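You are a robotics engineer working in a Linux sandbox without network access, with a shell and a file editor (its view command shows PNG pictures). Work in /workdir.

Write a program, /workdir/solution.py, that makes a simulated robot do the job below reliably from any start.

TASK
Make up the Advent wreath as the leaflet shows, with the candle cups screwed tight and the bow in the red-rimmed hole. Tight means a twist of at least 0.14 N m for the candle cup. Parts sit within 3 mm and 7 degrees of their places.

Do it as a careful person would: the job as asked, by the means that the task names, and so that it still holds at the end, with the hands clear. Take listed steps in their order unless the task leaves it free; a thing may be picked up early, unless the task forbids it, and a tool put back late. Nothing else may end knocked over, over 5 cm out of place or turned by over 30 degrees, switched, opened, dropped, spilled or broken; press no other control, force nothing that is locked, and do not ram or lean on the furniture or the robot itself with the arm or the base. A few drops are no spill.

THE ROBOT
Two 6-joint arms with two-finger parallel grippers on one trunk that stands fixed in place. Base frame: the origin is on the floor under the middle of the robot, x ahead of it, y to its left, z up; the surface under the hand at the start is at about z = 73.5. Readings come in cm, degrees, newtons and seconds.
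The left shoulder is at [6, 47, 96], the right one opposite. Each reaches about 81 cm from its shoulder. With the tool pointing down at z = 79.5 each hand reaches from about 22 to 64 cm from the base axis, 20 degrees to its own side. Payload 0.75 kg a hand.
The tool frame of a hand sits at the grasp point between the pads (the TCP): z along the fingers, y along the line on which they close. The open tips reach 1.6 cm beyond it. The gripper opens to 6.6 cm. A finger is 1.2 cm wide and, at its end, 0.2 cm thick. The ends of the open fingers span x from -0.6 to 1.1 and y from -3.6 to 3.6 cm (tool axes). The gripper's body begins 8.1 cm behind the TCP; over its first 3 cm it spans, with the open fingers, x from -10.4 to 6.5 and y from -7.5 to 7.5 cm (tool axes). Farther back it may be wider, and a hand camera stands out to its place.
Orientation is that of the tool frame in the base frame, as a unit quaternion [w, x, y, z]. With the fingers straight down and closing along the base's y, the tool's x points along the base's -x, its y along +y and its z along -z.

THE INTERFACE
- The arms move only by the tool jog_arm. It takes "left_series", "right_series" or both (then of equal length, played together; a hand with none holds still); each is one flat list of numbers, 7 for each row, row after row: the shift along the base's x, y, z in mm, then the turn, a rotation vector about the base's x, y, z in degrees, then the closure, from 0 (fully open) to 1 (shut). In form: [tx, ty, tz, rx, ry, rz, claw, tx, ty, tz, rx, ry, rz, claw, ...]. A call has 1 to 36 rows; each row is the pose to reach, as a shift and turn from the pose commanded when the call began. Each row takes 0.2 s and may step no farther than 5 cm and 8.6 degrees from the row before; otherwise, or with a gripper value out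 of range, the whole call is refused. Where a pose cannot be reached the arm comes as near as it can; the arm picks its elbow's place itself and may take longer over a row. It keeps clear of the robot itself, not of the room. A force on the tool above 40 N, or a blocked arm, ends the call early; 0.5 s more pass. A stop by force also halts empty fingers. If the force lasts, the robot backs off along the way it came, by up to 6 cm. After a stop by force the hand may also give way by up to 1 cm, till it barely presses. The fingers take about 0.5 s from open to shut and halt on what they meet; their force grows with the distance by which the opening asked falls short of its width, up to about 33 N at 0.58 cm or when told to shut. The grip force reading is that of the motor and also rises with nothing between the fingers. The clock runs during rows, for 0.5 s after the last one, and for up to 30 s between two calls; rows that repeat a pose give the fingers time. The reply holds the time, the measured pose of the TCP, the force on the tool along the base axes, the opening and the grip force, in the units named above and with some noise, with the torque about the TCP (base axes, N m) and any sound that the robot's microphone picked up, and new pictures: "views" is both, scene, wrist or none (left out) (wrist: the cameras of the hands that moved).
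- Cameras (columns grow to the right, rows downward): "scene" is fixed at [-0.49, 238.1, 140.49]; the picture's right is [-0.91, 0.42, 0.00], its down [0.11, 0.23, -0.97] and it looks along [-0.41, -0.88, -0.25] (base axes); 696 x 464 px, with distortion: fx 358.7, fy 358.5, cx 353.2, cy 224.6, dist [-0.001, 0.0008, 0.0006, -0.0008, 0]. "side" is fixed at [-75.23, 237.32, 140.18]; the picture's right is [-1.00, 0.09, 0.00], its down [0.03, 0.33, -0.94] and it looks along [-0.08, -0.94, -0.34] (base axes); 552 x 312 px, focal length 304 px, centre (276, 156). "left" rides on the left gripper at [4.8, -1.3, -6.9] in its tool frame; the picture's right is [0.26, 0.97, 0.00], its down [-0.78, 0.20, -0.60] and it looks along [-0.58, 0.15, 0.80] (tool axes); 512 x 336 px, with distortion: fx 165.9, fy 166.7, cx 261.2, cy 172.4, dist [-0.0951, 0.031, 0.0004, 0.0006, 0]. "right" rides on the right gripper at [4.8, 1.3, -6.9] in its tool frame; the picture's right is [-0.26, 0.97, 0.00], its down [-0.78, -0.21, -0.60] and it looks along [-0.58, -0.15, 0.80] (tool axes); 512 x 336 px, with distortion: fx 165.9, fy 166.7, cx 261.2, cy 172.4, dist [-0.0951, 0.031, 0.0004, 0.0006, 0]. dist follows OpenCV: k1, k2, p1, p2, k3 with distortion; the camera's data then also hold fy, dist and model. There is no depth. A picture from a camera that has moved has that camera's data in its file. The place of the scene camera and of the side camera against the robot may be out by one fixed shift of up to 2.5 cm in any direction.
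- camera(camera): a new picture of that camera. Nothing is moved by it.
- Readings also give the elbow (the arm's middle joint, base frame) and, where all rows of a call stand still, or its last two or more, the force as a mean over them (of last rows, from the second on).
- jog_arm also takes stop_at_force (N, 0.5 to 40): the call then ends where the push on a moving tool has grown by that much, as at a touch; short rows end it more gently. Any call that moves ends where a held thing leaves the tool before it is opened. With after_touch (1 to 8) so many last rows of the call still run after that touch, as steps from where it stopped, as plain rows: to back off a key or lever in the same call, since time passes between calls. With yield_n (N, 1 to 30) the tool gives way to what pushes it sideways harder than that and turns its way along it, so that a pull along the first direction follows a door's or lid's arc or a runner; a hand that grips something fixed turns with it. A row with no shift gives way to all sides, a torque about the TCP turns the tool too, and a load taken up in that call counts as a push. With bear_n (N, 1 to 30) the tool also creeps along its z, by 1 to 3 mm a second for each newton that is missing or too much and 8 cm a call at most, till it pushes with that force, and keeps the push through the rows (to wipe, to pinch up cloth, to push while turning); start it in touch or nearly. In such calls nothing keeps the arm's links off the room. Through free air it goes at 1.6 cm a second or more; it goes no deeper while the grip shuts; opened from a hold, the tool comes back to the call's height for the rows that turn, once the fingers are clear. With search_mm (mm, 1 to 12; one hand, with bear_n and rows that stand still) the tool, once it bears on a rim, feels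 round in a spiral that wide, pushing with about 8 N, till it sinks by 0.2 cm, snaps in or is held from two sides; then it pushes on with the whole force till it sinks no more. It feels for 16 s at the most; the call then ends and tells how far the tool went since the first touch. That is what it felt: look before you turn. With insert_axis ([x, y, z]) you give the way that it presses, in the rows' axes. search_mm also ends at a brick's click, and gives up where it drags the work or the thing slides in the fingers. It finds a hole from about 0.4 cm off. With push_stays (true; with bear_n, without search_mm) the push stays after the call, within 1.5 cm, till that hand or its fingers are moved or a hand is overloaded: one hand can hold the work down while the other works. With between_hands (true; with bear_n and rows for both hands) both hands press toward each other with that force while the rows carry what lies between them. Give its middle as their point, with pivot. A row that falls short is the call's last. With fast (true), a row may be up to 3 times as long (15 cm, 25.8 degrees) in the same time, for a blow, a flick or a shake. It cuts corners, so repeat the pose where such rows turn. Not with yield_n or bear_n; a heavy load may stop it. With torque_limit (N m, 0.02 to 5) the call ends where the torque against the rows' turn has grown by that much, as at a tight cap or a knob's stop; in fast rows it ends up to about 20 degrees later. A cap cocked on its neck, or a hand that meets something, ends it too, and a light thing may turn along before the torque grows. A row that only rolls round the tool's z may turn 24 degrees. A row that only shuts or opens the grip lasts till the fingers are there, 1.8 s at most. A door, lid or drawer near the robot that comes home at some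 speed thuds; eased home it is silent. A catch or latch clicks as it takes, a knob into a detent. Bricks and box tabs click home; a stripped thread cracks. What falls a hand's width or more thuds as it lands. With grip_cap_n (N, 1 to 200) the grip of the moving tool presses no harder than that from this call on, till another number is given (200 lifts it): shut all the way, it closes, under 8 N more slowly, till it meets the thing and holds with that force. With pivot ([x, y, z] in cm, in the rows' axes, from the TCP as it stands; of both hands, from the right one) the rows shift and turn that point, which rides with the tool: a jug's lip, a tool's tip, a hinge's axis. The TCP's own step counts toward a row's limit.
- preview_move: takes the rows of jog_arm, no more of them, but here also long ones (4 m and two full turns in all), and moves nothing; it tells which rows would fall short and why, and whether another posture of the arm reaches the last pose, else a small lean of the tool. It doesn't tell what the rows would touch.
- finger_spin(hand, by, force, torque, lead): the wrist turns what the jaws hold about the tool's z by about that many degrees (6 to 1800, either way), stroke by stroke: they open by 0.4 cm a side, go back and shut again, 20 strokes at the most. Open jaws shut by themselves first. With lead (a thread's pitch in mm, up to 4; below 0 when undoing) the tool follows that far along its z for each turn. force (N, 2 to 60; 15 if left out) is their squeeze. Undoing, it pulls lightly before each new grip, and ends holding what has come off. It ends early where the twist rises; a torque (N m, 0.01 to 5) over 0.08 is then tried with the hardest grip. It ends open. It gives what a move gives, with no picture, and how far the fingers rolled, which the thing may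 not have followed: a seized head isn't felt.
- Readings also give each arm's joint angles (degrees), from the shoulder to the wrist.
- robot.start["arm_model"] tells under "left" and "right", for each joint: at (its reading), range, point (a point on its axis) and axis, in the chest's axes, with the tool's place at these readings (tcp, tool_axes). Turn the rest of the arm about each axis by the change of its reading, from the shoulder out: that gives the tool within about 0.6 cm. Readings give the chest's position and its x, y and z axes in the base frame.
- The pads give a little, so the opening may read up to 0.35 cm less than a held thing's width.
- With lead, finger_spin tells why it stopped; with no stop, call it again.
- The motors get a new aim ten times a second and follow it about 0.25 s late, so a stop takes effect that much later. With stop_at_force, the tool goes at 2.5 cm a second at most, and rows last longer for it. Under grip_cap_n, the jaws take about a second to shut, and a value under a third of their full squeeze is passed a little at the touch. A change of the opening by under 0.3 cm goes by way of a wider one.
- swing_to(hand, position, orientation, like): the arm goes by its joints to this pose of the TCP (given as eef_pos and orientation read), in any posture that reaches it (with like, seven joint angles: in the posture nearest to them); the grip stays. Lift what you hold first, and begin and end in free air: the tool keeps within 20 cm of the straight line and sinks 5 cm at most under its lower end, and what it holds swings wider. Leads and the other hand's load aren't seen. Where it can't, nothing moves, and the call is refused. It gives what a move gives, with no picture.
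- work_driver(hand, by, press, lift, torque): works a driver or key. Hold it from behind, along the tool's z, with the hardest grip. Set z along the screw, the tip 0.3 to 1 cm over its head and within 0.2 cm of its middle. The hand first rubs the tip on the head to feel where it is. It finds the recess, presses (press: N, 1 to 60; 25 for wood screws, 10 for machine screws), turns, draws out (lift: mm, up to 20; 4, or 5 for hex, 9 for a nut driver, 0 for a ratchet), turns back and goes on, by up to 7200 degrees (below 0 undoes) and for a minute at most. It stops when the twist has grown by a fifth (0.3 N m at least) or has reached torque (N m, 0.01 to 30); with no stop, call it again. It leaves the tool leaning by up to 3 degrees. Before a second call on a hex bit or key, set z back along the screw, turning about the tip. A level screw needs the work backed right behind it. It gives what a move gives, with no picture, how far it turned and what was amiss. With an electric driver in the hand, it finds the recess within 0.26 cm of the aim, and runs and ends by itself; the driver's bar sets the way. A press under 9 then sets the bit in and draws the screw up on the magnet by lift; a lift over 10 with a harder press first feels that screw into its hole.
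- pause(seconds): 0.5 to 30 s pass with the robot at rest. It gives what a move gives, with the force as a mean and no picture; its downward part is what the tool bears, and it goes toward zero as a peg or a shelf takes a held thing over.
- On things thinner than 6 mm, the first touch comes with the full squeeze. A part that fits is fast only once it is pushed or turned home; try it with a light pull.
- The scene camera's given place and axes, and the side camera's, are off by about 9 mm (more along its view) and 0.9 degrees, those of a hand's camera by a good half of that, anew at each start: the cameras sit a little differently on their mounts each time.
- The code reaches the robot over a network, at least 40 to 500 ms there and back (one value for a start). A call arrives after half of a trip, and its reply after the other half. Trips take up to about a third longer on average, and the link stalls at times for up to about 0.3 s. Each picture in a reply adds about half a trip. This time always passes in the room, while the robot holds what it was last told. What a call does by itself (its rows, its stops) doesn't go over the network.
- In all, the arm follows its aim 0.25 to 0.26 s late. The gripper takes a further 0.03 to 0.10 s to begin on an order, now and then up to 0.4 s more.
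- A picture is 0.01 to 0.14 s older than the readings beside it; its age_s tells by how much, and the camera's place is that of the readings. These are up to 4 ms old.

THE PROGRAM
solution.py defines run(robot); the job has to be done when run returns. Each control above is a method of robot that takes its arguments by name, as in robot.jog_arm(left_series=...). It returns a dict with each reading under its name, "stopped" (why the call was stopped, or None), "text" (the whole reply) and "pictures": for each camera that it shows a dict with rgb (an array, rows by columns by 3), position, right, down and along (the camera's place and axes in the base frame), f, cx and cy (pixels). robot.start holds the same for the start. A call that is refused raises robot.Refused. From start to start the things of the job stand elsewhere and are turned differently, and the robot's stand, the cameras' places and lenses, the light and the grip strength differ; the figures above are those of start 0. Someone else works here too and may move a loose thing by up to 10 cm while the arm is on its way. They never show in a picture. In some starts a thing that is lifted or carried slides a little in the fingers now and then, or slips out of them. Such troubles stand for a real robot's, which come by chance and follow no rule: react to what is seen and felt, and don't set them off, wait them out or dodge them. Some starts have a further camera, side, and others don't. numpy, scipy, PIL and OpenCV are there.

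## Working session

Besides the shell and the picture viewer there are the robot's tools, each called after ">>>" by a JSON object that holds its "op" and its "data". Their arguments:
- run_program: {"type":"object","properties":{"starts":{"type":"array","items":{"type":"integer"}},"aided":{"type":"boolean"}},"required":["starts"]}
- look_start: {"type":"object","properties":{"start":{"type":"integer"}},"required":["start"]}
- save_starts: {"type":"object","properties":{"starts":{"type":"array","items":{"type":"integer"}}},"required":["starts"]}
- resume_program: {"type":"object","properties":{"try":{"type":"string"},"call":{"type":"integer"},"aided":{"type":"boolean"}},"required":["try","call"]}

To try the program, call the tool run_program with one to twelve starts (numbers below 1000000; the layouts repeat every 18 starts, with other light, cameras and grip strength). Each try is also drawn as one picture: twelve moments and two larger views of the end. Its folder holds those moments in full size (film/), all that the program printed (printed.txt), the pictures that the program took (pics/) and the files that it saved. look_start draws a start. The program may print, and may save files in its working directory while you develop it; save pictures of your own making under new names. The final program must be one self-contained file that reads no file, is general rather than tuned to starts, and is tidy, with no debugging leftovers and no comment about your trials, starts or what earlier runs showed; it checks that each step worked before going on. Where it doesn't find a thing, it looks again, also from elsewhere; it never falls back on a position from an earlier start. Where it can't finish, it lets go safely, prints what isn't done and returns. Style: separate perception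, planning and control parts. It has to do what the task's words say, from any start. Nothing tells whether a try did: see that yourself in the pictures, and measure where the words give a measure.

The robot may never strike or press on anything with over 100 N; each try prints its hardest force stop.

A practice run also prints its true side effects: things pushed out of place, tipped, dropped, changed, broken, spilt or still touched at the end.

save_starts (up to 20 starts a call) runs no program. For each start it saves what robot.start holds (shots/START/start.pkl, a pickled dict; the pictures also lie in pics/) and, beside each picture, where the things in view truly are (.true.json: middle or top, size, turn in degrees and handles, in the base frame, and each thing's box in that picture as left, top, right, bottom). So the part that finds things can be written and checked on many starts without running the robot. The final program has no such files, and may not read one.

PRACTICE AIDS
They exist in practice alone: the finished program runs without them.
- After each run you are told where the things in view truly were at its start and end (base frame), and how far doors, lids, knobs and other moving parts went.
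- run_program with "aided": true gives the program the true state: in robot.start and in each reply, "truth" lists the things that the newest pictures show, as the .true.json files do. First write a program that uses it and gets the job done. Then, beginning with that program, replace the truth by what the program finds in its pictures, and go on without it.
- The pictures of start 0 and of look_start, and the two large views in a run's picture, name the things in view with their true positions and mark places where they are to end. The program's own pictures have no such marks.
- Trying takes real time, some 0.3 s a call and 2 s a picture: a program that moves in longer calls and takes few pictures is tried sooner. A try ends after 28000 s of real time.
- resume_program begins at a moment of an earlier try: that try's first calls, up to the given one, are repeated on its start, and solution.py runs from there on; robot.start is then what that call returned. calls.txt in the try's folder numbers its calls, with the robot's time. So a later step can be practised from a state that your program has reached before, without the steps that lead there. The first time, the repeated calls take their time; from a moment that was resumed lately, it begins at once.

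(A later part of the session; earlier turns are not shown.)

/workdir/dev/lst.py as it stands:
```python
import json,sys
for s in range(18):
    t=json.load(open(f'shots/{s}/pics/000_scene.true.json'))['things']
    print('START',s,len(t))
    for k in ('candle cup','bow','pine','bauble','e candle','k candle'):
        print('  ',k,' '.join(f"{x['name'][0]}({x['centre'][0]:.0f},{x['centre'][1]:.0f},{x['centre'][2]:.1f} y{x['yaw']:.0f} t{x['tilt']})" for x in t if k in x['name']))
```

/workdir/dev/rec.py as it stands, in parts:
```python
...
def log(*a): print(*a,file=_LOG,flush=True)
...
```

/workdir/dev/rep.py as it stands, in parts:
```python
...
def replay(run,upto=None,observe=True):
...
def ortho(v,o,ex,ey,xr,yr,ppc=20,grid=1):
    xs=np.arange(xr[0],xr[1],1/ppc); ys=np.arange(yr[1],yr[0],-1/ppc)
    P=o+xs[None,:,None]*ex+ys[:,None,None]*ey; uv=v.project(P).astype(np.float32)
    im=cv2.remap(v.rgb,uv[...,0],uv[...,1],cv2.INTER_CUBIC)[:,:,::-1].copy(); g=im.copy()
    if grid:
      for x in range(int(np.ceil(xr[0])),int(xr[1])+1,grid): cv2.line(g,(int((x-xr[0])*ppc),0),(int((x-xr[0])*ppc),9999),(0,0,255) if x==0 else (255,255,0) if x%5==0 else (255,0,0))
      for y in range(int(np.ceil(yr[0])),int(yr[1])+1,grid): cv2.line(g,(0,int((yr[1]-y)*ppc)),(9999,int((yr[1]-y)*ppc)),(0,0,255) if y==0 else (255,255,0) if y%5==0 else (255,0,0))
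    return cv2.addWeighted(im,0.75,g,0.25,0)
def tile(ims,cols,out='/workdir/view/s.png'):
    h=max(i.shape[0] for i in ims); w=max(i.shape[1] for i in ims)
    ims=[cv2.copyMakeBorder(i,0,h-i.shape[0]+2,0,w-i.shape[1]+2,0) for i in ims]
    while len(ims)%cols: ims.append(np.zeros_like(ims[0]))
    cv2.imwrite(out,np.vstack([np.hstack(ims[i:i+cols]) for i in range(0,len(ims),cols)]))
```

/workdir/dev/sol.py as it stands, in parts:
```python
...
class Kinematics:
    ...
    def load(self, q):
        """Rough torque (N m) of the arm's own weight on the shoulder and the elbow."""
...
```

```bash
cd /workdir/dev; cat ../runs/008_start0/dev.log | cut -c1-700; python3 -c "
import pickle
L=pickle.load(open('/workdir/runs/008_start0/log.pkl','rb'))
for i in range(24,len(L)):
    n,kw,r=L[i]
    print(i,n,{k:(v if not isinstance(v,list) else len(v)//7) for k,v in kw.items()})
    if n=='finger_spin' or 'search_mm' in kw: print(r['text']); print([k for k in r])
print(L[0][2]['arm_model']['left']['range'])
"; cat ../runs/008_start0/calls.txt | tail -15 | cut -c1-250
```

```text
left 11
left 9
left 8
left 7
left 8
left 8
left 4
right 10
right 9
right 7
right 7
right 8
right 8
right 3
cal [41.35 -4.96 77.51  0.15] [[-1.45 -0.34  0.12  3.    0.32 -0.21  0.03  0.04  0.62 -0.2  -0.48 -0.31 -0.4   0.02]
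 [-0.17 -0.29  0.06  1.03 -1.01  1.16  0.01  0.    0.22  0.35 -0.52 -0.31  0.27  0.05]] [np.float64(1.2), np.float64(0.7), np.float64(1.0), np.float64(0.3), np.float64(0.5), np.float64(1.4), np.float64(1.2), np.float64(1.1), np.float64(0.8), np.float64(0.2), np.float64(0.5), np.float64(0.2), np.float64(0.8), np.float64(0.7), np.float64(0.2), np.float64(0.5)]
at cup 21 [38.08 14.16 77.8 ] t=53.8 stop=None F=[0.7, -1.4, 2.5] T=[0.07, 0.09, 0.06] gap=4.6 gf=0.0 | 
grip 22 [38.09 14.21 77.76] t=56.1 stop=None F=[-1.5, 0.7, 5.1] T=[-0.16, 0.02, 0.07] gap=2.6 gf=12.7 | 
lift 23 [38.02 14.44 85.41] t=58.3 stop=None F=[0.8, 0.4, -5.5] T=[-0.01, -0.12, -0.15] gap=2.6 gf=12.2 | 
over 25 [32.92  3.4  82.78] t=61.5 stop=None F=[1.1, -1.0, 2.8] T=[0.1, 0.05, -0.03] gap=2.6 gf=12.6 | 
[ 0.08 -0.1   5.27]
search 26 [32.54  3.59 80.78] t=73.9 stop=stopped in row 6 (left hand): it sank and bears again, or is held from two sides; the commanded pose is now the measured one F=[-1.7, 2.4, -0.2] T=[-0.08, -0.12, 0.03] gap=2.54 gf=14.8 | the left tool went since the first touch: [-0.61, 0.34, -0.81] / stopped in row 6 (left hand): it sank and bears again, or is held from two sides; the commanded pose is now the measured one
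[-0.3   0.09  3.26]
spin 28 [33.16  3.62 79.3 ] t=141.8 stop=None F=[4.7, -5.5, 1.1] T=[0.06, 0.14, -0.03] gap=6.6 gf=0.1 | fingers rolled: 173.0 / strokes: 5
[0.32 0.12 1.79] [  58.71   42.35   77.45   -2.31   58.73 -175.41]
spin 30 [32.21  3.02 79.41] t=173.9 stop=the force on the tool changed by as much as was asked; the commanded pose is now the measured one F=[0.6, -1.9, -0.1] T=[-0.29, -0.04, 0.01] gap=6.58 gf=0.0 | stopped: the force on the tool changed by as much as was asked; the commanded pose is now the measured one / fingers rolled: 0.0 / strokes: 0
[-0.64 -0.48  1.9 ] [  60.64   43.08   75.85   -4.21   60.92 -175.21]
time: 173.9
left_eef_pos: [32.01, 2.55, 79.49]
left_orientation: [-0.043, 0.862, -0.504, 0.035]
left_wrist_force: [0.6, -1.9, -0.1]
left_wrist_torque: [-0.29, -0.04, 0.01]
left_finger_gap: 6.58
left_grasp_force: 0.0
left_joint angles: [62.1, 43.2, 0.0, 75.6, -7.2, 60.6, -175.0]
left_elbow: [17.48, 25.21, 113.6]
right_eef_pos: [27.77, -36.35, 101.79]
right_orientation: [-0.003, -0.01, 1.0, -0.015]
right_wrist_force: [-0.5, 1.0, -0.2]
right_wrist_torque: [0.0, 0.0, -0.01]
right_finger_gap: 2.61
right_grasp_force: 0.1
right_joint angles: [27.2, -20.8, 0.0, 119.2, -1.4, 82.6, 26.2]
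right_elbow: [1.84, -49.29, 126.08]
chest position: [-0.0, -0.01, 96.01]
chest axes: [[1.0, 0.0, 0.0], [0.0, 1.0, 0.0], [0.0, 0.0, 1.0]]
stopped: the force on the tool changed by as much as was asked; the commanded pose is now the measured one
fingers rolled: 0.0
strokes: 0
Traceback (most recent call last):
  File "solution.py", line 612, in run
    try: exp(robot)
         ~~~^^^^^^^
  File "solution.py", line 621, in exp
    goto(arms,s,p+[0,0,8],R); slide(arms,s,p,R,pace=0.4,picture=True); st('at cup',arms.reply)
    ~~~~^^^^^^^^^^^^^^^^^^^^
  File "solution.py", line 594, in goto
    return arms.follow({s:[q]},**kw)
           ~~~~~~~~~~~^^^^^^^^^^^^^^
  File "solution.py", line 536, in follow
    if self.take(self.robot.jog_arm(**series, **options))["stopped"]:
                 ~~~~~~~~~~~~~~~~~~^^^^^^^^^^^^^^^^^^^^^
  File "solution.py", line 581, in g
    r=f(**kw); s.log.append((n,kw,r)); return r
Refused: row 1 steps farther than a row can; nothing moved

24 jog_arm {'left_series': 4}
25 jog_arm {'left_series': 6, 'views': 'wrist'}
26 jog_arm {'left_series': 6, 'bear_n': 6, 'search_mm': 4}
time: 73.9
left_eef_pos: [32.33, 3.17, 80.8]
left_orientation: [0.031, 0.396, 0.917, 0.006]
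left_wrist_force: [-1.7, 2.4, -0.2]
left_mean force: [0.32, -0.07, 7.58]
left_wrist_torque: [-0.08, -0.12, 0.03]
left_finger_gap: 2.54
left_grasp_force: 14.8
left_joint angles: [60.1, 40.2, 0.0, 78.3, -3.2, 59.1, 14.9]
left_elbow: [18.06, 26.24, 115.5]
right_eef_pos: [27.82, -36.31, 101.8]
right_orientation: [-0.001, -0.01, 1.0, -0.013]
right_wrist_force: [1.5, 0.6, 1.3]
right_mean force: [2.94, 2.5, 1.19]
right_wrist_torque: [-0.06, 0.06, 0.02]
right_finger_gap: 2.61
right_grasp_force: 0.0
right_joint angles: [27.2, -20.8, 0.0, 119.2, -1.3, 82.5, 26.2]
right_elbow: [1.84, -49.29, 126.08]
left joints allow a turn about the tool's z of: [190.0, -160.0]
the left tool went since the first touch: [-0.61, 0.34, -0.81]
chest position: [-0.0, -0.01, 96.01]
chest axes: [[1.0, 0.0, 0.0], [0.0, 1.0, 0.0], [0.0, 0.0, 1.0]]
stopped in row 6 (left hand): it sank and bears again, or is held from two sides; the commanded pose is now the measured one
['stopped', 'text', 'time', 'left_eef_pos', 'left_orientation', 'left_wrist_force', 'left_mean force', 'left_wrist_torque', 'left_finger_gap', 'left_grasp_force', 'left_joint angles', 'left_elbow', 'right_eef_pos', 'right_orientation', 'right_wrist_force', 'right_mean force', 'right_wrist_torque', 'right_finger_gap', 'right_grasp_force', 'right_joint angles', 'right_elbow', "left joints allow a turn about the tool's z of", 'the left tool went since the first touch', 'chest position', 'chest axes', 'stopped in row 6 (left hand)', 'pictures']
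27 camera {'camera': 'left'}
28 finger_spin {'hand': 'left', 'by': 720, 'force': 15, 'torque': 0.2, 'lead': 1.25}
time: 141.8
left_eef_pos: [32.95, 3.17, 79.36]
left_orientation: [-0.024, 0.874, -0.485, 0.036]
left_wrist_force: [4.7, -5.5, 1.1]
left_mean force: [5.2, -5.5, 1.52]
left_wrist_torque: [0.06, 0.14, -0.03]
left_finger_gap: 6.6
left_grasp_force: 0.1
left_joint angles: [60.2, 42.5, 0.0, 77.2, -5.3, 58.4, -175.2]
left_elbow: [18.32, 25.87, 114.23]
right_eef_pos: [27.77, -36.34, 101.79]
right_orientation: [-0.003, -0.01, 1.0, -0.015]
right_wrist_force: [-0.1, 0.6, 0.5]
right_mean force: [-0.08, -0.05, 0.18]
right_wrist_torque: [-0.01, -0.01, 0.03]
right_finger_gap: 2.61
right_grasp_force: 0.0
right_joint angles: [27.2, -20.8, 0.0, 119.2, -1.4, 82.6, 26.2]
right_elbow: [1.84, -49.29, 126.08]
chest position: [-0.0, -0.01, 96.01]
chest axes: [[1.0, 0.0, 0.0], [0.0, 1.0, 0.0], [0.0, 0.0, 1.0]]
fingers rolled: 173.0
strokes: 5
['stopped', 'text', 'time', 'left_eef_pos', 'left_orientation', 'left_wrist_force', 'left_mean force', 'left_wrist_torque', 'left_finger_gap', 'left_grasp_force', 'left_joint angles', 'left_elbow', 'right_eef_pos', 'right_orientation', 'right_wrist_force', 'right_mean force', 'right_wrist_torque', 'right_finger_gap', 'right_grasp_force', 'right_joint angles', 'right_elbow', 'chest position', 'chest axes', 'fingers rolled', 'strokes', 'pictures']
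29 camera {'camera': 'left'}
30 finger_spin {'hand': 'left', 'by': 720, 'force': 15, 'torque': 0.2, 'lead': 1.25}
time: 173.9
left_eef_pos: [32.01, 2.55, 79.49]
left_orientation: [-0.043, 0.862, -0.504, 0.035]
left_wrist_force: [0.6, -1.9, -0.1]
left_wrist_torque: [-0.29, -0.04, 0.01]
left_finger_gap: 6.58
left_grasp_force: 0.0
left_joint angles: [62.1, 43.2, 0.0, 75.6, -7.2, 60.6, -175.0]
left_elbow: [17.48, 25.21, 113.6]
right_eef_pos: [27.77, -36.35, 101.79]
right_orientation: [-0.003, -0.01, 1.0, -0.015]
right_wrist_force: [-0.5, 1.0, -0.2]
right_wrist_torque: [0.0, 0.0, -0.01]
right_finger_gap: 2.61
right_grasp_force: 0.1
right_joint angles: [27.2, -20.8, 0.0, 119.2, -1.4, 82.6, 26.2]
right_elbow: [1.84, -49.29, 126.08]
chest position: [-0.0, -0.01, 96.01]
chest axes: [[1.0, 0.0, 0.0], [0.0, 1.0, 0.0], [0.0, 0.0, 1.0]]
stopped: the force on the tool changed by as much as was asked; the commanded pose is now the measured one
fingers rolled: 0.0
strokes: 0
['stopped', 'text', 'time', 'left_eef_pos', 'left_orientation', 'left_wrist_force', 'left_wrist_torque', 'left_finger_gap', 'left_grasp_force', 'left_joint angles', 'left_elbow', 'right_eef_pos', 'right_orientation', 'right_wrist_force', 'right_wrist_torque', 'right_finger_gap', 'right_grasp_force', 'right_joint angles', 'right_elbow', 'chest position', 'chest axes', 'fingers rolled', 'strokes', 'pictures']
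31 camera {'camera': 'left'}
32 jog_arm {'left_series': 5, 'views': 'wrist'}
33 jog_arm {'left_series': 20}
[[-175.0, 175.0], [-104.0, 70.0], [0.0, 0.0], [2.0, 178.0], [-175.0, 175.0], [-105.0, 126.0], [-175.0, 175.0]]
19 49.6 s jog_arm
20 51.8 s jog_arm
21 53.8 s jog_arm
22 56.1 s jog_arm
23 58.3 s jog_arm
24 59.7 s jog_arm
25 61.5 s jog_arm
26 73.9 s jog_arm
27 74.0 s camera
28 141.8 s finger_spin
29 141.9 s camera
30 173.9 s finger_spin
31 174.0 s camera
32 175.7 s jog_arm
33 180.4 s jog_arm
```

View /workdir/start0/pics/000_left.png

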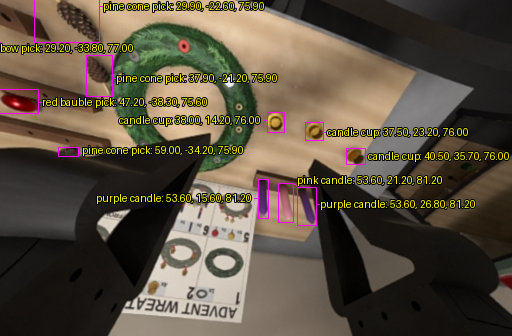

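View /workdir/start0/pics/000_right.png

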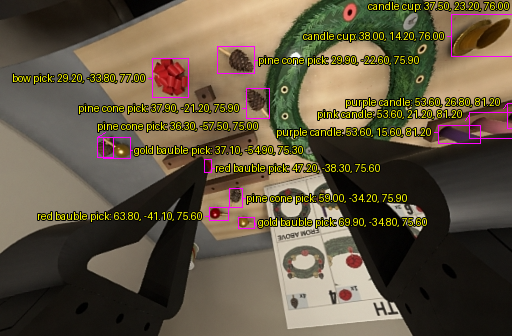

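```bash
cd /workdir; python3 -c "
import json
t=json.load(open('shots/0/pics/000_right.true.json'))
print({k:v for k,v in t.items() if k!='things'})
for x in t['things']: print(x)
" | cut -c1-260; ls runs/008_start0 runs/008_start0/film; cat runs/008_start0/printed.txt | tail -5; for r in runs/*; do echo $r $(ls $r/pics | wc -l); done
```

```text
{'time_s': 0.0}
{'name': 'pink candle', 'centre': [53.6, 21.2, 81.2], 'size': [2.2, 2.2, 13.0], 'yaw': -90.0, 'tilt': 0, 'foot_top_z': [74.7, 87.7], 'box': [469, 112, 568, 138]}
{'name': 'purple candle', 'centre': [53.6, 32.4, 81.2], 'size': [2.2, 2.2, 13.0], 'yaw': -90.0, 'tilt': 0, 'foot_top_z': [74.7, 87.7]}
{'name': 'purple candle', 'centre': [53.6, 26.8, 81.2], 'size': [2.2, 2.2, 13.0], 'yaw': -90.0, 'tilt': 0, 'foot_top_z': [74.7, 87.7], 'box': [507, 103, 570, 128]}
{'name': 'purple candle', 'centre': [53.6, 15.6, 81.2], 'size': [2.2, 2.2, 13.0], 'yaw': -90.0, 'tilt': 0, 'foot_top_z': [74.7, 87.7], 'box': [438, 125, 480, 143]}
{'name': 'pine cone pick', 'centre': [29.9, -22.6, 75.9], 'size': [3.1, 3.1, 6.4], 'yaw': -63.0, 'tilt': 94, 'foot_top_z': [73.8, 78.0], 'box': [217, 46, 254, 73]}
{'name': 'pine cone pick', 'centre': [59.0, -34.2, 75.9], 'size': [3.1, 3.1, 6.4], 'yaw': 48.0, 'tilt': 94, 'foot_top_z': [73.5, 78.4], 'box': [229, 188, 242, 207]}
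{'name': 'pine cone pick', 'centre': [36.3, -57.5, 75.0], 'size': [3.1, 3.1, 6.4], 'yaw': 36.0, 'tilt': 94, 'foot_top_z': [72.6, 77.4], 'box': [97, 137, 113, 157]}
{'name': 'pine cone pick', 'centre': [37.9, -21.2, 75.9], 'size': [3.1, 3.1, 6.4], 'yaw': 105.0, 'tilt': 94, 'foot_top_z': [73.6, 78.3], 'box': [246, 88, 269, 118]}
{'name': 'red bauble pick', 'centre': [63.8, -41.1, 75.6], 'size': [3.2, 3.2, 5.8], 'yaw': 0.0, 'tilt': 70, 'foot_top_z': [72.7, 78.4], 'box': [209, 207, 228, 220]}
{'name': 'red bauble pick', 'centre': [47.2, -38.3, 75.6], 'size': [3.2, 3.2, 5.8], 'yaw': -129.0, 'tilt': 70, 'foot_top_z': [72.9, 78.2], 'box': [204, 159, 211, 172]}
{'name': 'gold bauble pick', 'centre': [69.9, -34.8, 75.6], 'size': [3.2, 3.2, 5.8], 'yaw': 13.0, 'tilt': 70, 'foot_top_z': [72.9, 78.2], 'box': [238, 217, 254, 228]}
{'name': 'gold bauble pick', 'centre': [37.1, -54.9, 75.3], 'size': [3.2, 3.2, 5.8], 'yaw': 67.0, 'tilt': 101, 'foot_top_z': [72.9, 77.8], 'box': [103, 137, 130, 158]}
{'name': 'bow pick', 'centre': [29.2, -33.8, 77.0], 'size': [5.5, 5.4, 5.2], 'yaw': 162.0, 'tilt': 0, 'foot_top_z': [74.4, 79.6], 'box': [152, 58, 188, 97]}
{'name': 'candle cup', 'centre': [40.5, 35.7, 76.0], 'size': [3.8, 3.8, 3.3], 'yaw': -146.0, 'tilt': 0, 'foot_top_z': [74.4, 77.7]}
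{'name': 'candle cup', 'centre': [37.5, 23.2, 76.0], 'size': [3.8, 3.8, 3.3], 'yaw': -84.0, 'tilt': 0, 'foot_top_z': [74.4, 77.7], 'box': [547, -45, 615, 16]}
{'name': 'candle cup', 'centre': [38.0, 14.2, 76.0], 'size': [3.8, 3.8, 3.3], 'yaw': 171.0, 'tilt': 0, 'foot_top_z': [74.4, 77.7], 'box': [451, 14, 512, 56]}
runs/008_start0:
calls.txt
dev.log
film
film.png
log.pkl
pics
printed.txt
solution.py

runs/008_start0/film:
00_0s.png
01_8s.png
02_13s.png
03_26s.png
04_32s.png
05_38s.png
06_46s.png
07_52s.png
08_58s.png
09_142s.png
10_174s.png
11_181s.png
           ~~~~~~~~~~~~^^
Refused: row 1 steps farther than a row can; nothing moved

runs/002_start1 8
runs/003_start0 32
runs/004_start0 88
runs/004_start1 88
runs/004_start2 88
runs/005_start2 8
runs/006_start0 20
runs/007_start0 82
runs/008_start0 50
```

```bash
cd /workdir; python3 dev/lst.py
```

```text
START 0 16
   candle cup c(40,36,76.0 y-146 t0) c(38,23,76.0 y-84 t0) c(38,14,76.0 y171 t0)
   bow b(29,-34,77.0 y162 t0)
   pine p(30,-23,75.9 y-63 t94) p(59,-34,75.9 y48 t94) p(36,-58,75.0 y36 t94) p(38,-21,75.9 y105 t94)
   bauble r(64,-41,75.6 y0 t70) r(47,-38,75.6 y-129 t70) g(70,-35,75.6 y13 t70) g(37,-55,75.3 y67 t101)
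   e candle p(54,32,81.2 y-90 t0) p(54,27,81.2 y-90 t0) p(54,16,81.2 y-90 t0)
   k candle p(54,21,81.2 y-90 t0)
START 1 16
   candle cup c(51,51,75.3 y111 t52) c(26,42,76.0 y174 t0) c(27,35,76.0 y126 t0) c(44,47,76.0 y79 t0)
   bow b(31,-14,77.0 y78 t0)
   pine p(50,-34,75.9 y135 t94) p(54,-38,75.6 y63 t51) p(58,-40,75.0 y35 t96) p(44,-38,75.7 y61 t50)
   bauble r(36,-28,75.6 y164 t71) r(42,-16,77.3 y-5 t3) g(48,-30,75.6 y-62 t70)
   e candle p(54,42,81.2 y-90 t0) p(54,37,81.2 y-90 t0) p(54,26,81.2 y-90 t0)
   k candle p(54,31,81.2 y-90 t0)
START 2 16
   candle cup c(32,30,76.0 y159 t0) c(29,39,76.0 y-49 t0) c(58,37,76.0 y103 t0) c(56,50,75.1 y-91 t0)
   bow b(37,-24,76.2 y-103 t48)
   pine p(57,-30,76.2 y-26 t113) p(42,-51,75.3 y43 t118) p(28,-29,75.9 y-5 t94) p(38,-53,75.0 y158 t94)
   bauble r(49,-25,75.6 y129 t71) g(47,-23,77.0 y172 t25) g(34,-56,74.7 y-53 t71)
   e candle p(54,37,81.2 y-90 t0) p(54,32,81.2 y-90 t0) p(54,21,81.2 y-90 t0)
   k candle p(54,26,81.2 y-90 t0)
START 3 16
   candle cup c(28,22,76.0 y119 t0) c(40,46,75.3 y-152 t53) c(47,25,76.0 y-149 t0) c(55,46,75.3 y-157 t53)
   bow b(35,-32,76.2 y-62 t47)
   pine p(39,-20,75.9 y-108 t94) p(46,-53,75.0 y-175 t94)
   bauble r(50,-30,76.0 y-111 t92) r(60,-30,75.6 y102 t71) g(50,-24,75.6 y93 t71) g(41,-34,76.4 y-128 t111)
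   e candle p(54,37,81.2 y-90 t0) p(54,32,81.2 y-90 t0) p(54,21,81.2 y-90 t0)
   k candle p(54,26,81.2 y-90 t0)
START 4 16
   candle cup c(40,32,76.0 y-91 t0) c(32,43,76.0 y-137 t0) c(43,44,76.0 y66 t0)
   bow b(29,-24,76.2 y-31 t48)
   pine p(50,-49,75.0 y167 t94) p(39,-38,76.2 y-61 t117) p(40,-27,76.2 y69 t118) p(65,-28,75.9 y102 t94)
   bauble r(47,-27,75.6 y130 t70) r(30,-28,75.6 y139 t70) g(46,-11,75.6 y162 t71) g(58,-32,75.6 y89 t71)
   e candle p(54,42,81.2 y-90 t0) p(54,37,81.2 y-90 t0) p(54,26,81.2 y-90 t0)
   k candle p(54,31,81.2 y-90 t0)
START 5 16
   candle cup c(40,27,76.0 y-89 t0) c(27,33,76.0 y28 t0) c(34,41,76.0 y176 t0) c(63,28,76.0 y-8 t0)
   bow b(48,-22,76.2 y-131 t47)
   pine p(55,-38,78.0 y-79 t2) p(49,-39,75.9 y170 t94) p(46,-43,75.8 y36 t68)
   bauble r(38,-24,75.6 y98 t71) r(37,-30,75.6 y159 t70) g(37,-34,75.6 y75 t71) g(60,-23,75.6 y34 t70)
   e candle p(54,37,81.2 y-90 t0) p(54,32,81.2 y-90 t0) p(54,21,81.2 y-90 t0)
   k candle p(54,26,81.2 y-90 t0)
START 6 16
   candle cup c(60,36,76.0 y-51 t0) c(48,20,76.0 y178 t0) c(47,43,76.0 y-44 t0)
   bow b(27,-32,77.0 y74 t0)
   pine p(56,-47,75.3 y-89 t118) p(41,-31,76.2 y27 t118) p(38,-36,75.9 y-103 t94) p(32,-37,75.9 y90 t94)
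   bauble r(45,-46,74.7 y-38 t70) r(57,-25,75.6 y2 t70) g(70,-25,75.6 y-4 t70) g(48,-16,75.6 y89 t71)
   e candle p(54,37,81.2 y-90 t0) p(54,32,81.2 y-90 t0) p(54,21,81.2 y-90 t0)
   k candle p(54,26,81.2 y-90 t0)
START 7 16
   candle cup c(53,46,75.3 y-59 t52) c(29,40,76.0 y45 t0) c(61,33,76.0 y121 t0) c(26,29,76.0 y-74 t0)
   bow b(40,-22,77.0 y9 t0)
   pine p(51,-23,75.9 y172 t94) p(35,-35,75.9 y172 t94) p(38,-31,75.9 y46 t94) p(66,-36,75.9 y-94 t94)
   bauble r(51,-40,75.6 y-10 t70) r(56,-18,75.6 y26 t70) g(23,-32,75.6 y-130 t70)
   e candle p(54,37,81.2 y-90 t0) p(54,32,81.2 y-90 t0) p(54,21,81.2 y-90 t0)
   k candle p(54,26,81.2 y-90 t0)
START 8 16
   candle cup c(26,32,76.0 y23 t0) c(28,25,76.0 y135 t0) c(28,39,76.0 y-99 t0) c(56,42,76.0 y-3 t0)
   bow b(28,-21,77.0 y-31 t0)
   pine p(63,-29,75.9 y161 t94) p(39,-38,75.9 y-53 t94) p(38,-31,75.9 y-82 t94) p(38,-46,75.0 y-19 t84)
   bauble r(69,-30,75.6 y30 t70) g(50,-24,75.6 y89 t70) g(23,-39,75.6 y-166 t70)
   e candle p(54,37,81.2 y-90 t0) p(54,32,81.2 y-90 t0) p(54,21,81.2 y-90 t0)
   k candle p(54,26,81.2 y-90 t0)
START 9 16
   candle cup c(59,33,76.0 y-166 t0) c(26,30,76.0 y67 t0) c(63,40,76.0 y44 t0) c(33,39,76.0 y156 t0)
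   bow b(38,-28,76.3 y-165 t47)
   pine p(47,-16,75.9 y-22 t94) p(50,-47,75.0 y-133 t94) p(45,-50,75.0 y48 t94)
   bauble r(21,-29,75.3 y-141 t55) r(41,-41,75.6 y-101 t70) g(39,-35,75.6 y-64 t71) g(70,-29,75.6 y-32 t70)
   e candle p(54,37,81.2 y-90 t0) p(54,32,81.2 y-90 t0) p(54,21,81.2 y-90 t0)
   k candle p(54,26,81.2 y-90 t0)
START 10 16
   candle cup c(41,24,76.0 y-65 t0) c(40,46,75.3 y156 t53) c(47,48,75.1 y-8 t0)
   bow b(33,-21,77.0 y-23 t0)
   pine p(58,-37,75.9 y-114 t94) p(64,-30,75.9 y162 t94) p(29,-26,75.9 y-137 t94) p(41,-34,76.3 y33 t119)
   bauble r(42,-36,76.6 y-167 t119) r(65,-55,74.7 y-72 t70) g(39,-32,76.4 y2 t109) g(46,-36,77.6 y30 t4)
   e candle p(54,37,81.2 y-90 t0) p(54,32,81.2 y-90 t0) p(54,21,81.2 y-90 t0)
   k candle p(54,26,81.2 y-90 t0)
START 11 16
   candle cup c(31,25,76.0 y164 t0) c(28,33,76.0 y-92 t0) c(41,19,76.0 y128 t0)
   bow b(51,-36,76.3 y-50 t47)
   pine p(48,-49,75.0 y102 t94) p(57,-34,76.2 y112 t117) p(40,-35,75.9 y-108 t94) p(29,-27,75.9 y171 t94)
   bauble r(38,-59,74.7 y-161 t70) r(50,-17,75.6 y120 t71) g(31,-53,74.7 y56 t70) g(64,-28,75.6 y30 t70)
   e candle p(54,37,81.2 y-90 t0) p(54,32,81.2 y-90 t0) p(54,21,81.2 y-90 t0)
   k candle p(54,26,81.2 y-90 t0)
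START 12 16
   candle cup c(31,26,76.0 y148 t0) c(45,43,76.0 y-57 t0) c(37,37,76.0 y-166 t0) c(63,39,76.0 y-132 t0)
   bow b(28,-29,77.0 y145 t0)
   pine p(65,-35,75.9 y-156 t94) p(57,-45,75.3 y73 t118) p(50,-26,75.9 y3 t94) p(31,-17,75.9 y141 t94)
   bauble r(57,-14,75.6 y19 t70) g(35,-10,75.6 y80 t70) g(23,-8,75.6 y86 t70)
   e candle p(54,42,81.2 y-90 t0) p(54,37,81.2 y-90 t0) p(54,26,81.2 y-90 t0)
   k candle p(54,31,81.2 y-90 t0)
START 13 16
   candle cup c(63,40,76.0 y-62 t0) c(29,30,76.0 y-166 t0) c(46,29,76.0 y120 t0)
   bow b(63,-25,76.2 y-119 t47)
   pine p(50,-40,75.9 y-57 t94) p(37,-40,75.9 y-67 t94) p(40,-49,75.0 y132 t94) p(34,-20,75.9 y24 t94)
   bauble r(58,-24,75.6 y179 t71) r(39,-39,75.6 y138 t71) g(27,-16,75.6 y122 t71) g(74,-40,75.6 y-31 t70)
   e candle p(54,37,81.2 y-90 t0) p(54,32,81.2 y-90 t0) p(54,21,81.2 y-90 t0)
   k candle p(54,26,81.2 y-90 t0)
START 14 16
   candle cup c(30,38,76.0 y66 t0) c(30,18,76.0 y-88 t0) c(27,25,76.0 y52 t0)
   bow b(28,-25,77.0 y179 t0)
   pine p(57,-54,75.3 y-96 t118) p(40,-16,76.2 y-22 t118) p(57,-48,75.3 y60 t118) p(61,-26,75.9 y-83 t94)
   bauble r(50,-16,75.6 y-25 t71) r(52,-37,77.3 y-1 t5) g(56,-25,75.6 y18 t71) g(50,-50,74.7 y-69 t71)
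   e candle p(54,37,81.2 y-90 t0) p(54,32,81.2 y-90 t0) p(54,21,81.2 y-90 t0)
   k candle p(54,26,81.2 y-90 t0)
START 15 16
   candle cup c(30,33,76.0 y-167 t0) c(35,43,76.0 y147 t0) c(31,23,76.0 y105 t0)
   bow b(34,-36,77.0 y-176 t0)
   pine p(54,-20,78.0 y-90 t0) p(39,-32,75.9 y128 t94) p(47,-54,75.3 y98 t118) p(57,-46,75.0 y-156 t82)
   bauble r(48,-41,75.6 y-122 t70) r(74,-34,75.6 y0 t70) g(27,-12,75.6 y-156 t70) g(40,-56,74.7 y-96 t70)
   e candle p(54,37,81.2 y-90 t0) p(54,32,81.2 y-90 t0) p(54,21,81.2 y-90 t0)
   k candle p(54,26,81.2 y-90 t0)
START 16 16
   candle cup c(64,28,76.0 y-99 t0) c(28,24,76.0 y153 t0) c(35,33,76.0 y129 t0)
   bow b(32,-46,76.3 y100 t47)
   pine p(60,-49,75.9 y146 t94) p(48,-34,75.9 y-34 t94) p(31,-40,75.9 y-147 t94) p(58,-35,75.9 y-12 t94)
   bauble r(50,-29,75.6 y108 t70) r(74,-46,75.6 y-1 t70) g(37,-32,75.6 y-83 t70) g(34,-48,75.6 y123 t70)
   e candle p(54,27,81.2 y-90 t0) p(54,22,81.2 y-90 t0) p(54,11,81.2 y-90 t0)
   k candle p(54,16,81.2 y-90 t0)
START 17 16
   candle cup c(42,19,76.0 y-105 t0) c(28,25,76.0 y38 t0) c(33,40,76.0 y-113 t0)
   bow b(46,-43,77.0 y177 t0)
   pine p(40,-39,75.9 y-14 t94) p(52,-43,75.6 y65 t51) p(32,-39,75.9 y81 t94) p(38,-21,75.9 y-145 t94)
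   bauble r(57,-41,75.6 y-35 t71) r(38,-37,76.8 y-166 t127) g(57,-38,76.5 y74 t111) g(40,-25,75.6 y-107 t71)
   e candle p(54,37,81.2 y-90 t0) p(54,32,81.2 y-90 t0) p(54,21,81.2 y-90 t0)
   k candle p(54,26,81.2 y-90 t0)
```

```bash
cd /workdir/dev; ls ../runs/004_start0 ; cat e1.py | head -50; python3 - <<'E'
import pickle
for run in ('004_start0','007_start0','003_start0','006_start0'):
    try:
        L=pickle.load(open(f'/workdir/runs/{run}/log.pkl','rb'))
        print(run,len(L),type(L[0]))
        for i,x in enumerate(L):
            r=x[2]
            if r.get('pictures'): print(i,[(s,[round(float(a)) for a in p['position']]) for s,p in r['pictures'].items() if s in('left','right')],end='; ')
        print()
    except Exception as e: print(run,e)
E
```

```text
calls.txt
film
film.png
log.pkl
pics
printed.txt
solution.py
def exp(robot):
    kin,cal,arms=setup(robot); calibrate(cal,arms); c=cal.values[:3].copy()
    # gripper shape: the left hand looks at the right one
    arms.claw['right']=0; arms.claw['left']=0
    P=np.array([36,-12,100.])
    goto(arms,'right',P,tool_axes(0))
    for cp in ([33,8,101],):
      goto(arms,'left',cp,tool_axes(-85,62))
      for yaw in (0,45,90,135,180,-45):
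        goto(arms,'right',P,tool_axes(yaw),settle=2); v=arms.look('left'); log('shape',len(robot.log)-1,arms.pose('right')[0],v.place)
    goto(arms,'left',[30,12,90],tool_axes(-75,85))
    for yaw in (0,90):
        goto(arms,'right',P,tool_axes(yaw),settle=2); v=arms.look('left'); log('shape',len(robot.log)-1)
    log(robot.log[-1][2].keys())
    home(arms,'left')
    # close-ups
    arms.claw['right']=0.
    for p,az,lean in (([29.9,-22.6,79],30,0),([29.9,-22.6,79],120,0),([31,-26,79],-60,20),([29.2,-33.8,82],0,0),([27,-33.8,80],0,50),([37.1,-53,78.5],-20,0),([61,-41,79],0,30)):
        p=np.array(p); goto(arms,'right',p+[0,0,10],tool_axes(az,lean)); slide(arms,'right',p,tool_axes(az,lean),picture=True,settle=2); log('close',len(robot.log)-1,arms.pose('right')[0]-p); slide(arms,'right',p+[0,0,10])
    home(arms,'right')
    S=cal.sites()
    for p,az,lean in ((S[1]+[0,0,3],-40,0),(S[1]+[1,-1,3],-60,50),(S[3]+[0,0,2.5],-40,0),([38,14.2,80],-40,0),([37,15,78.5],-10,50),([49,23,83],0,60)):
        p=np.array(p); goto(arms,'left',p+[0,0,12],tool_axes(az,lean)); slide(arms,'left',p,tool_axes(az,lean),picture=True,settle=2); log('close',len(robot.log)-1,arms.pose('left')[0]-p); slide(arms,'left',p+[0,0,12])
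    # is the wreath loose?
    arms.claw['left']=1
    goto(arms,'left',c+[-3,3,10],tool_axes(-40)); slide(arms,'left',c+[-3,3,-0.5],tool_axes(-40),picture=True,settle=2)
    for i in range(3):
        r=arms.nudge('left',[-1.5,1.5,0],rows=4,stop_at_force=12); log(arms.pose('left')[0],brief(r,'left'))
        if r['stopped']: break
    slide(arms,'left',c+[-3,3,-0.5],tool_axes(-40),picture=True,settle=2)
    slide(arms,'left',c+[-3,3,15],tool_axes(-40),picture=True,settle=2)
    v=arms.views()['left']; log([v.on_level(mark_centre(v,o)[0],c[2]) for o,k in find_marks(v)]); log(S)
    _pk.dump(cal.values,open('cal.pkl','wb'))
004_start0 43 <class 'tuple'>
0 [('right', [31, -20, 108]), ('left', [29, 8, 110])]; 2 [('left', [30, 7, 105])]; 3 [('left', [30, 10, 105])]; 4 [('left', [33, 13, 105])]; 5 [('left', [36, 13, 105])]; 6 [('left', [32, 4, 105])]; 7 [('left', [40, 6, 102])]; 8 [('left', [35, 3, 96])]; 9 [('left', [23, 4, 95])]; 10 [('left', [26, 20, 95])]; 11 [('left', [35, 28, 97])]; 12 [('left', [46, 19, 103])]; 13 [('left', [34, 0, 97])]; 14 [('left', [34, -3, 94])]; 15 [('left', [25, 20, 107])]; 16 [('left', [20, 4, 105])]; 17 [('left', [25, 1, 102])]; 18 [('left', [31, 16, 103])]; 19 [('left', [33, 34, 107])]; 20 [('left', [21, 38, 103])]; 21 [('left', [43, 36, 109])]; 23 [('right', [30, -7, 105])]; 24 [('right', [30, -10, 105])]; 25 [('right', [33, -12, 105])]; 26 [('right', [37, -13, 105])]; 27 [('right', [33, -4, 105])]; 28 [('right', [40, -6, 102])]; 29 [('right', [36, -3, 96])]; 30 [('right', [23, -4, 95])]; 31 [('right', [26, -20, 95])]; 32 [('right', [36, -28, 98])]; 33 [('right', [46, -19, 103])]; 34 [('right', [35, -1, 97])]; 35 [('right', [34, 3, 94])]; 36 [('right', [25, -20, 108])]; 37 [('right', [20, -4, 105])]; 38 [('right', [25, 0, 102])]; 39 [('right',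 [32, -16, 103])]; 40 [('right', [32, -34, 107])]; 41 [('right', [21, -38, 103])]; 42 [('right', [43, -35, 109])]; 
007_start0 88 <class 'tuple'>
0 [('right', [31, -20, 108]), ('left', [29, 8, 110])]; 2 [('left', [32, 2, 105])]; 3 [('left', [37, 8, 103])]; 5 [('left', [31, -7, 100])]; 6 [('left', [24, 1, 95])]; 7 [('left', [33, -2, 96])]; 8 [('left', [30, 10, 100])]; 9 [('left', [24, 5, 102])]; 11 [('right', [31, -12, 105])]; 12 [('right', [37, -18, 103])]; 14 [('right', [32, -4, 100])]; 15 [('right', [25, -12, 95])]; 16 [('right', [34, -10, 96])]; 17 [('right', [30, -21, 101])]; 18 [('right', [24, -16, 101])]; 23 [('left', [30, 16, 100])]; 25 [('left', [30, 16, 100])]; 27 [('left', [30, 16, 100])]; 29 [('left', [30, 16, 100])]; 31 [('left', [31, 16, 100])]; 34 [('left', [31, 16, 100])]; 37 [('left', [26, 18, 86])]; 39 [('left', [26, 18, 86])]; 43 [('right', [25, -24, 86])]; 46 [('right', [31, -27, 86])]; 50 [('right', [29, -20, 84])]; 53 [('right', [24, -33, 89])]; 56 [('right', [19, -32, 84])]; 59 [('right', [33, -50, 86])]; 62 [('right', [53, -40, 83])]; 66 [('left', [28, 5, 87])]; 70 [('left', [28, 9, 81])]; 73 [('left', [37, 9, 87])]; 76 [('left', [33, 16, 87])]; 79 [('left', [28, 14, 79])]; 82 [('left', [40, 21, 82])]; 85 [('left', [33, 0, 84])]; 87 [('left', [33, 0, 83])]; 
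003_start0 [Errno 2] No such file or directory: '/workdir/runs/003_start0/log.pkl'
006_start0 9 <class 'tuple'>
0 [('right', [31, -20, 108]), ('left', [29, 8, 110])]; 2 [('left', [32, 2, 105])]; 3 [('left', [37, 8, 103])]; 5 [('left', [31, -7, 100])]; 6 [('left', [24, 1, 95])]; 7 [('left', [33, -2, 96])]; 8 [('left', [30, 10, 100])]; 
```

```bash
cd /workdir/dev; python3 - <<'E'
from rep import *
L,kin,cal,arms,V=replay('007_start0',upto=18)
B={v.i:v for v in V}
ims=[cv2.resize(cv2.rotate(B[i].rgb[:,:,::-1],cv2.ROTATE_180),None,fx=1.3,fy=1.3,interpolation=cv2.INTER_CUBIC) for i in (43,50,53,59,62,79)]
tile(ims,2)
E
```

```text
(no output)
```

View /workdir/view/s.png

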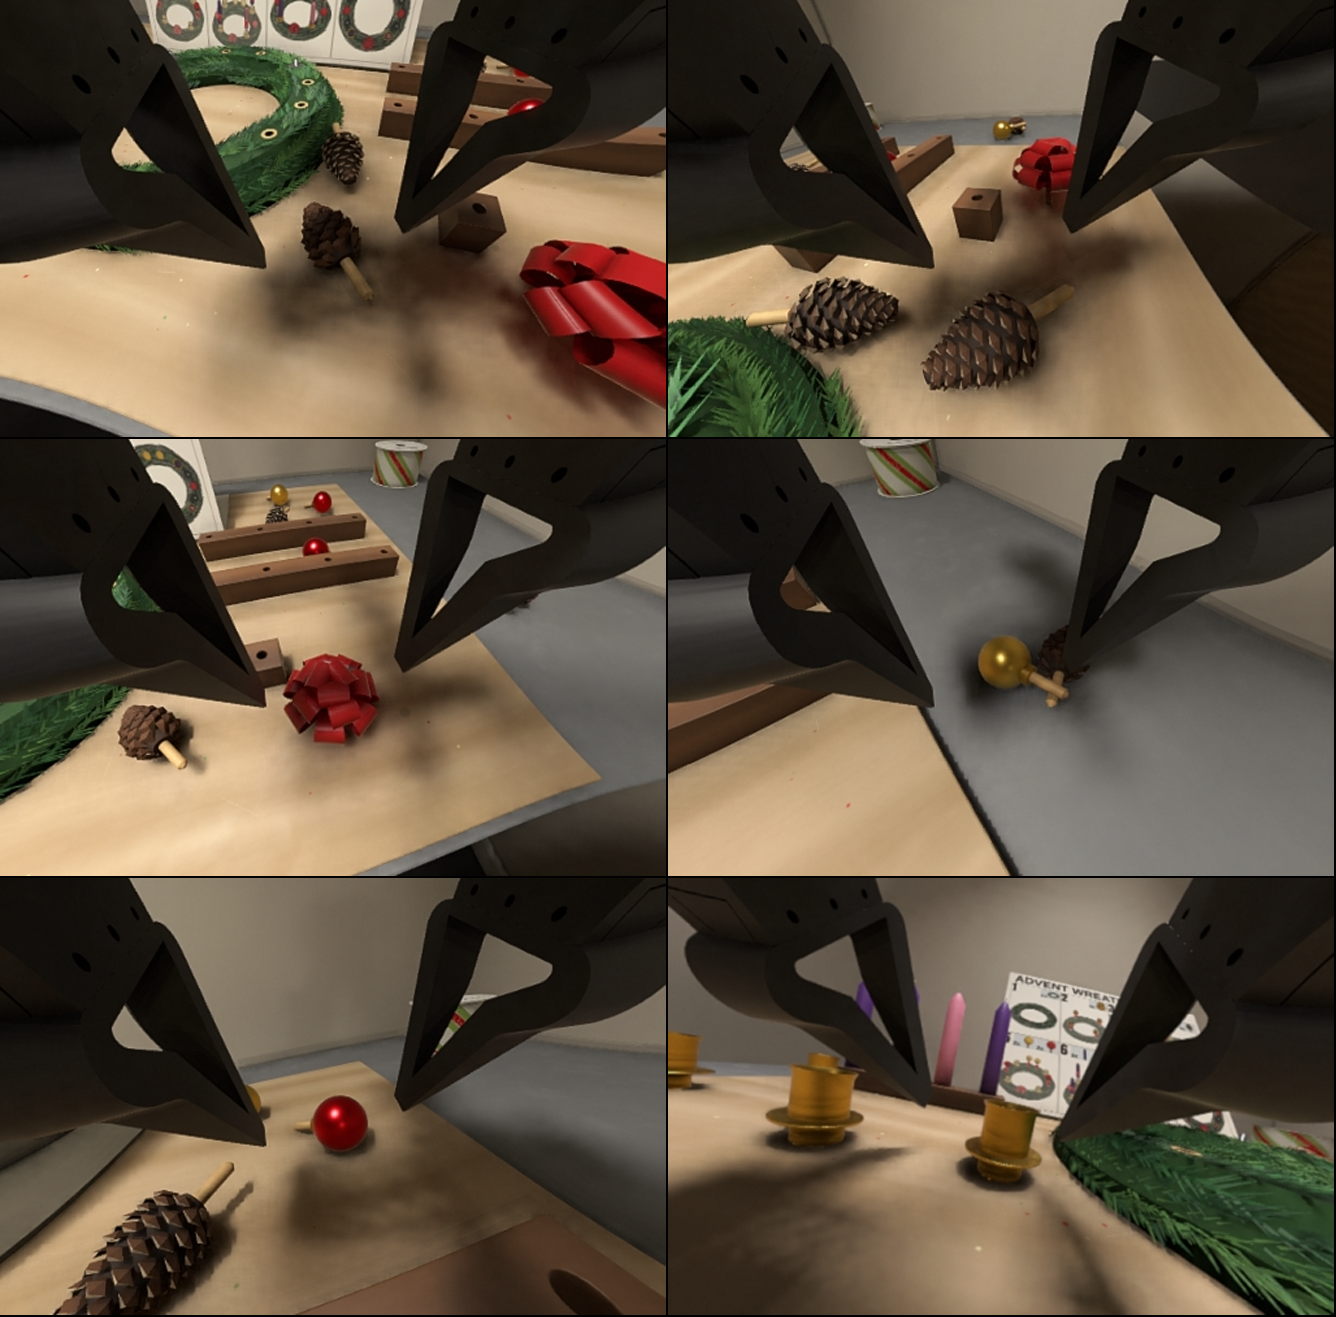

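```bash
cd /workdir/dev; python3 - <<'E'
from rep import *
L,kin,cal,arms,V=replay('007_start0',upto=18)
B={v.i:v for v in V}
ex,ey=np.eye(3)[:2]
ims=[]
for i,o,z in ((43,(29.9,-22.6),75.9),(50,(29.9,-22.6),75.9),(46,(29.9,-22.6),75.9),(50,(37.9,-21.2),75.9),(62,(63.8,-41.1),75.3),(62,(59,-34.2),75.9),(59,(37.1,-54.9),75.3),(53,(29.2,-33.8),78)):
    ims.append(ortho(B[i],np.array([*o,z]),ex,ey,(-5,5),(-5,5),ppc=25))
tile(ims,4)
E
```

```text
(no output)
```

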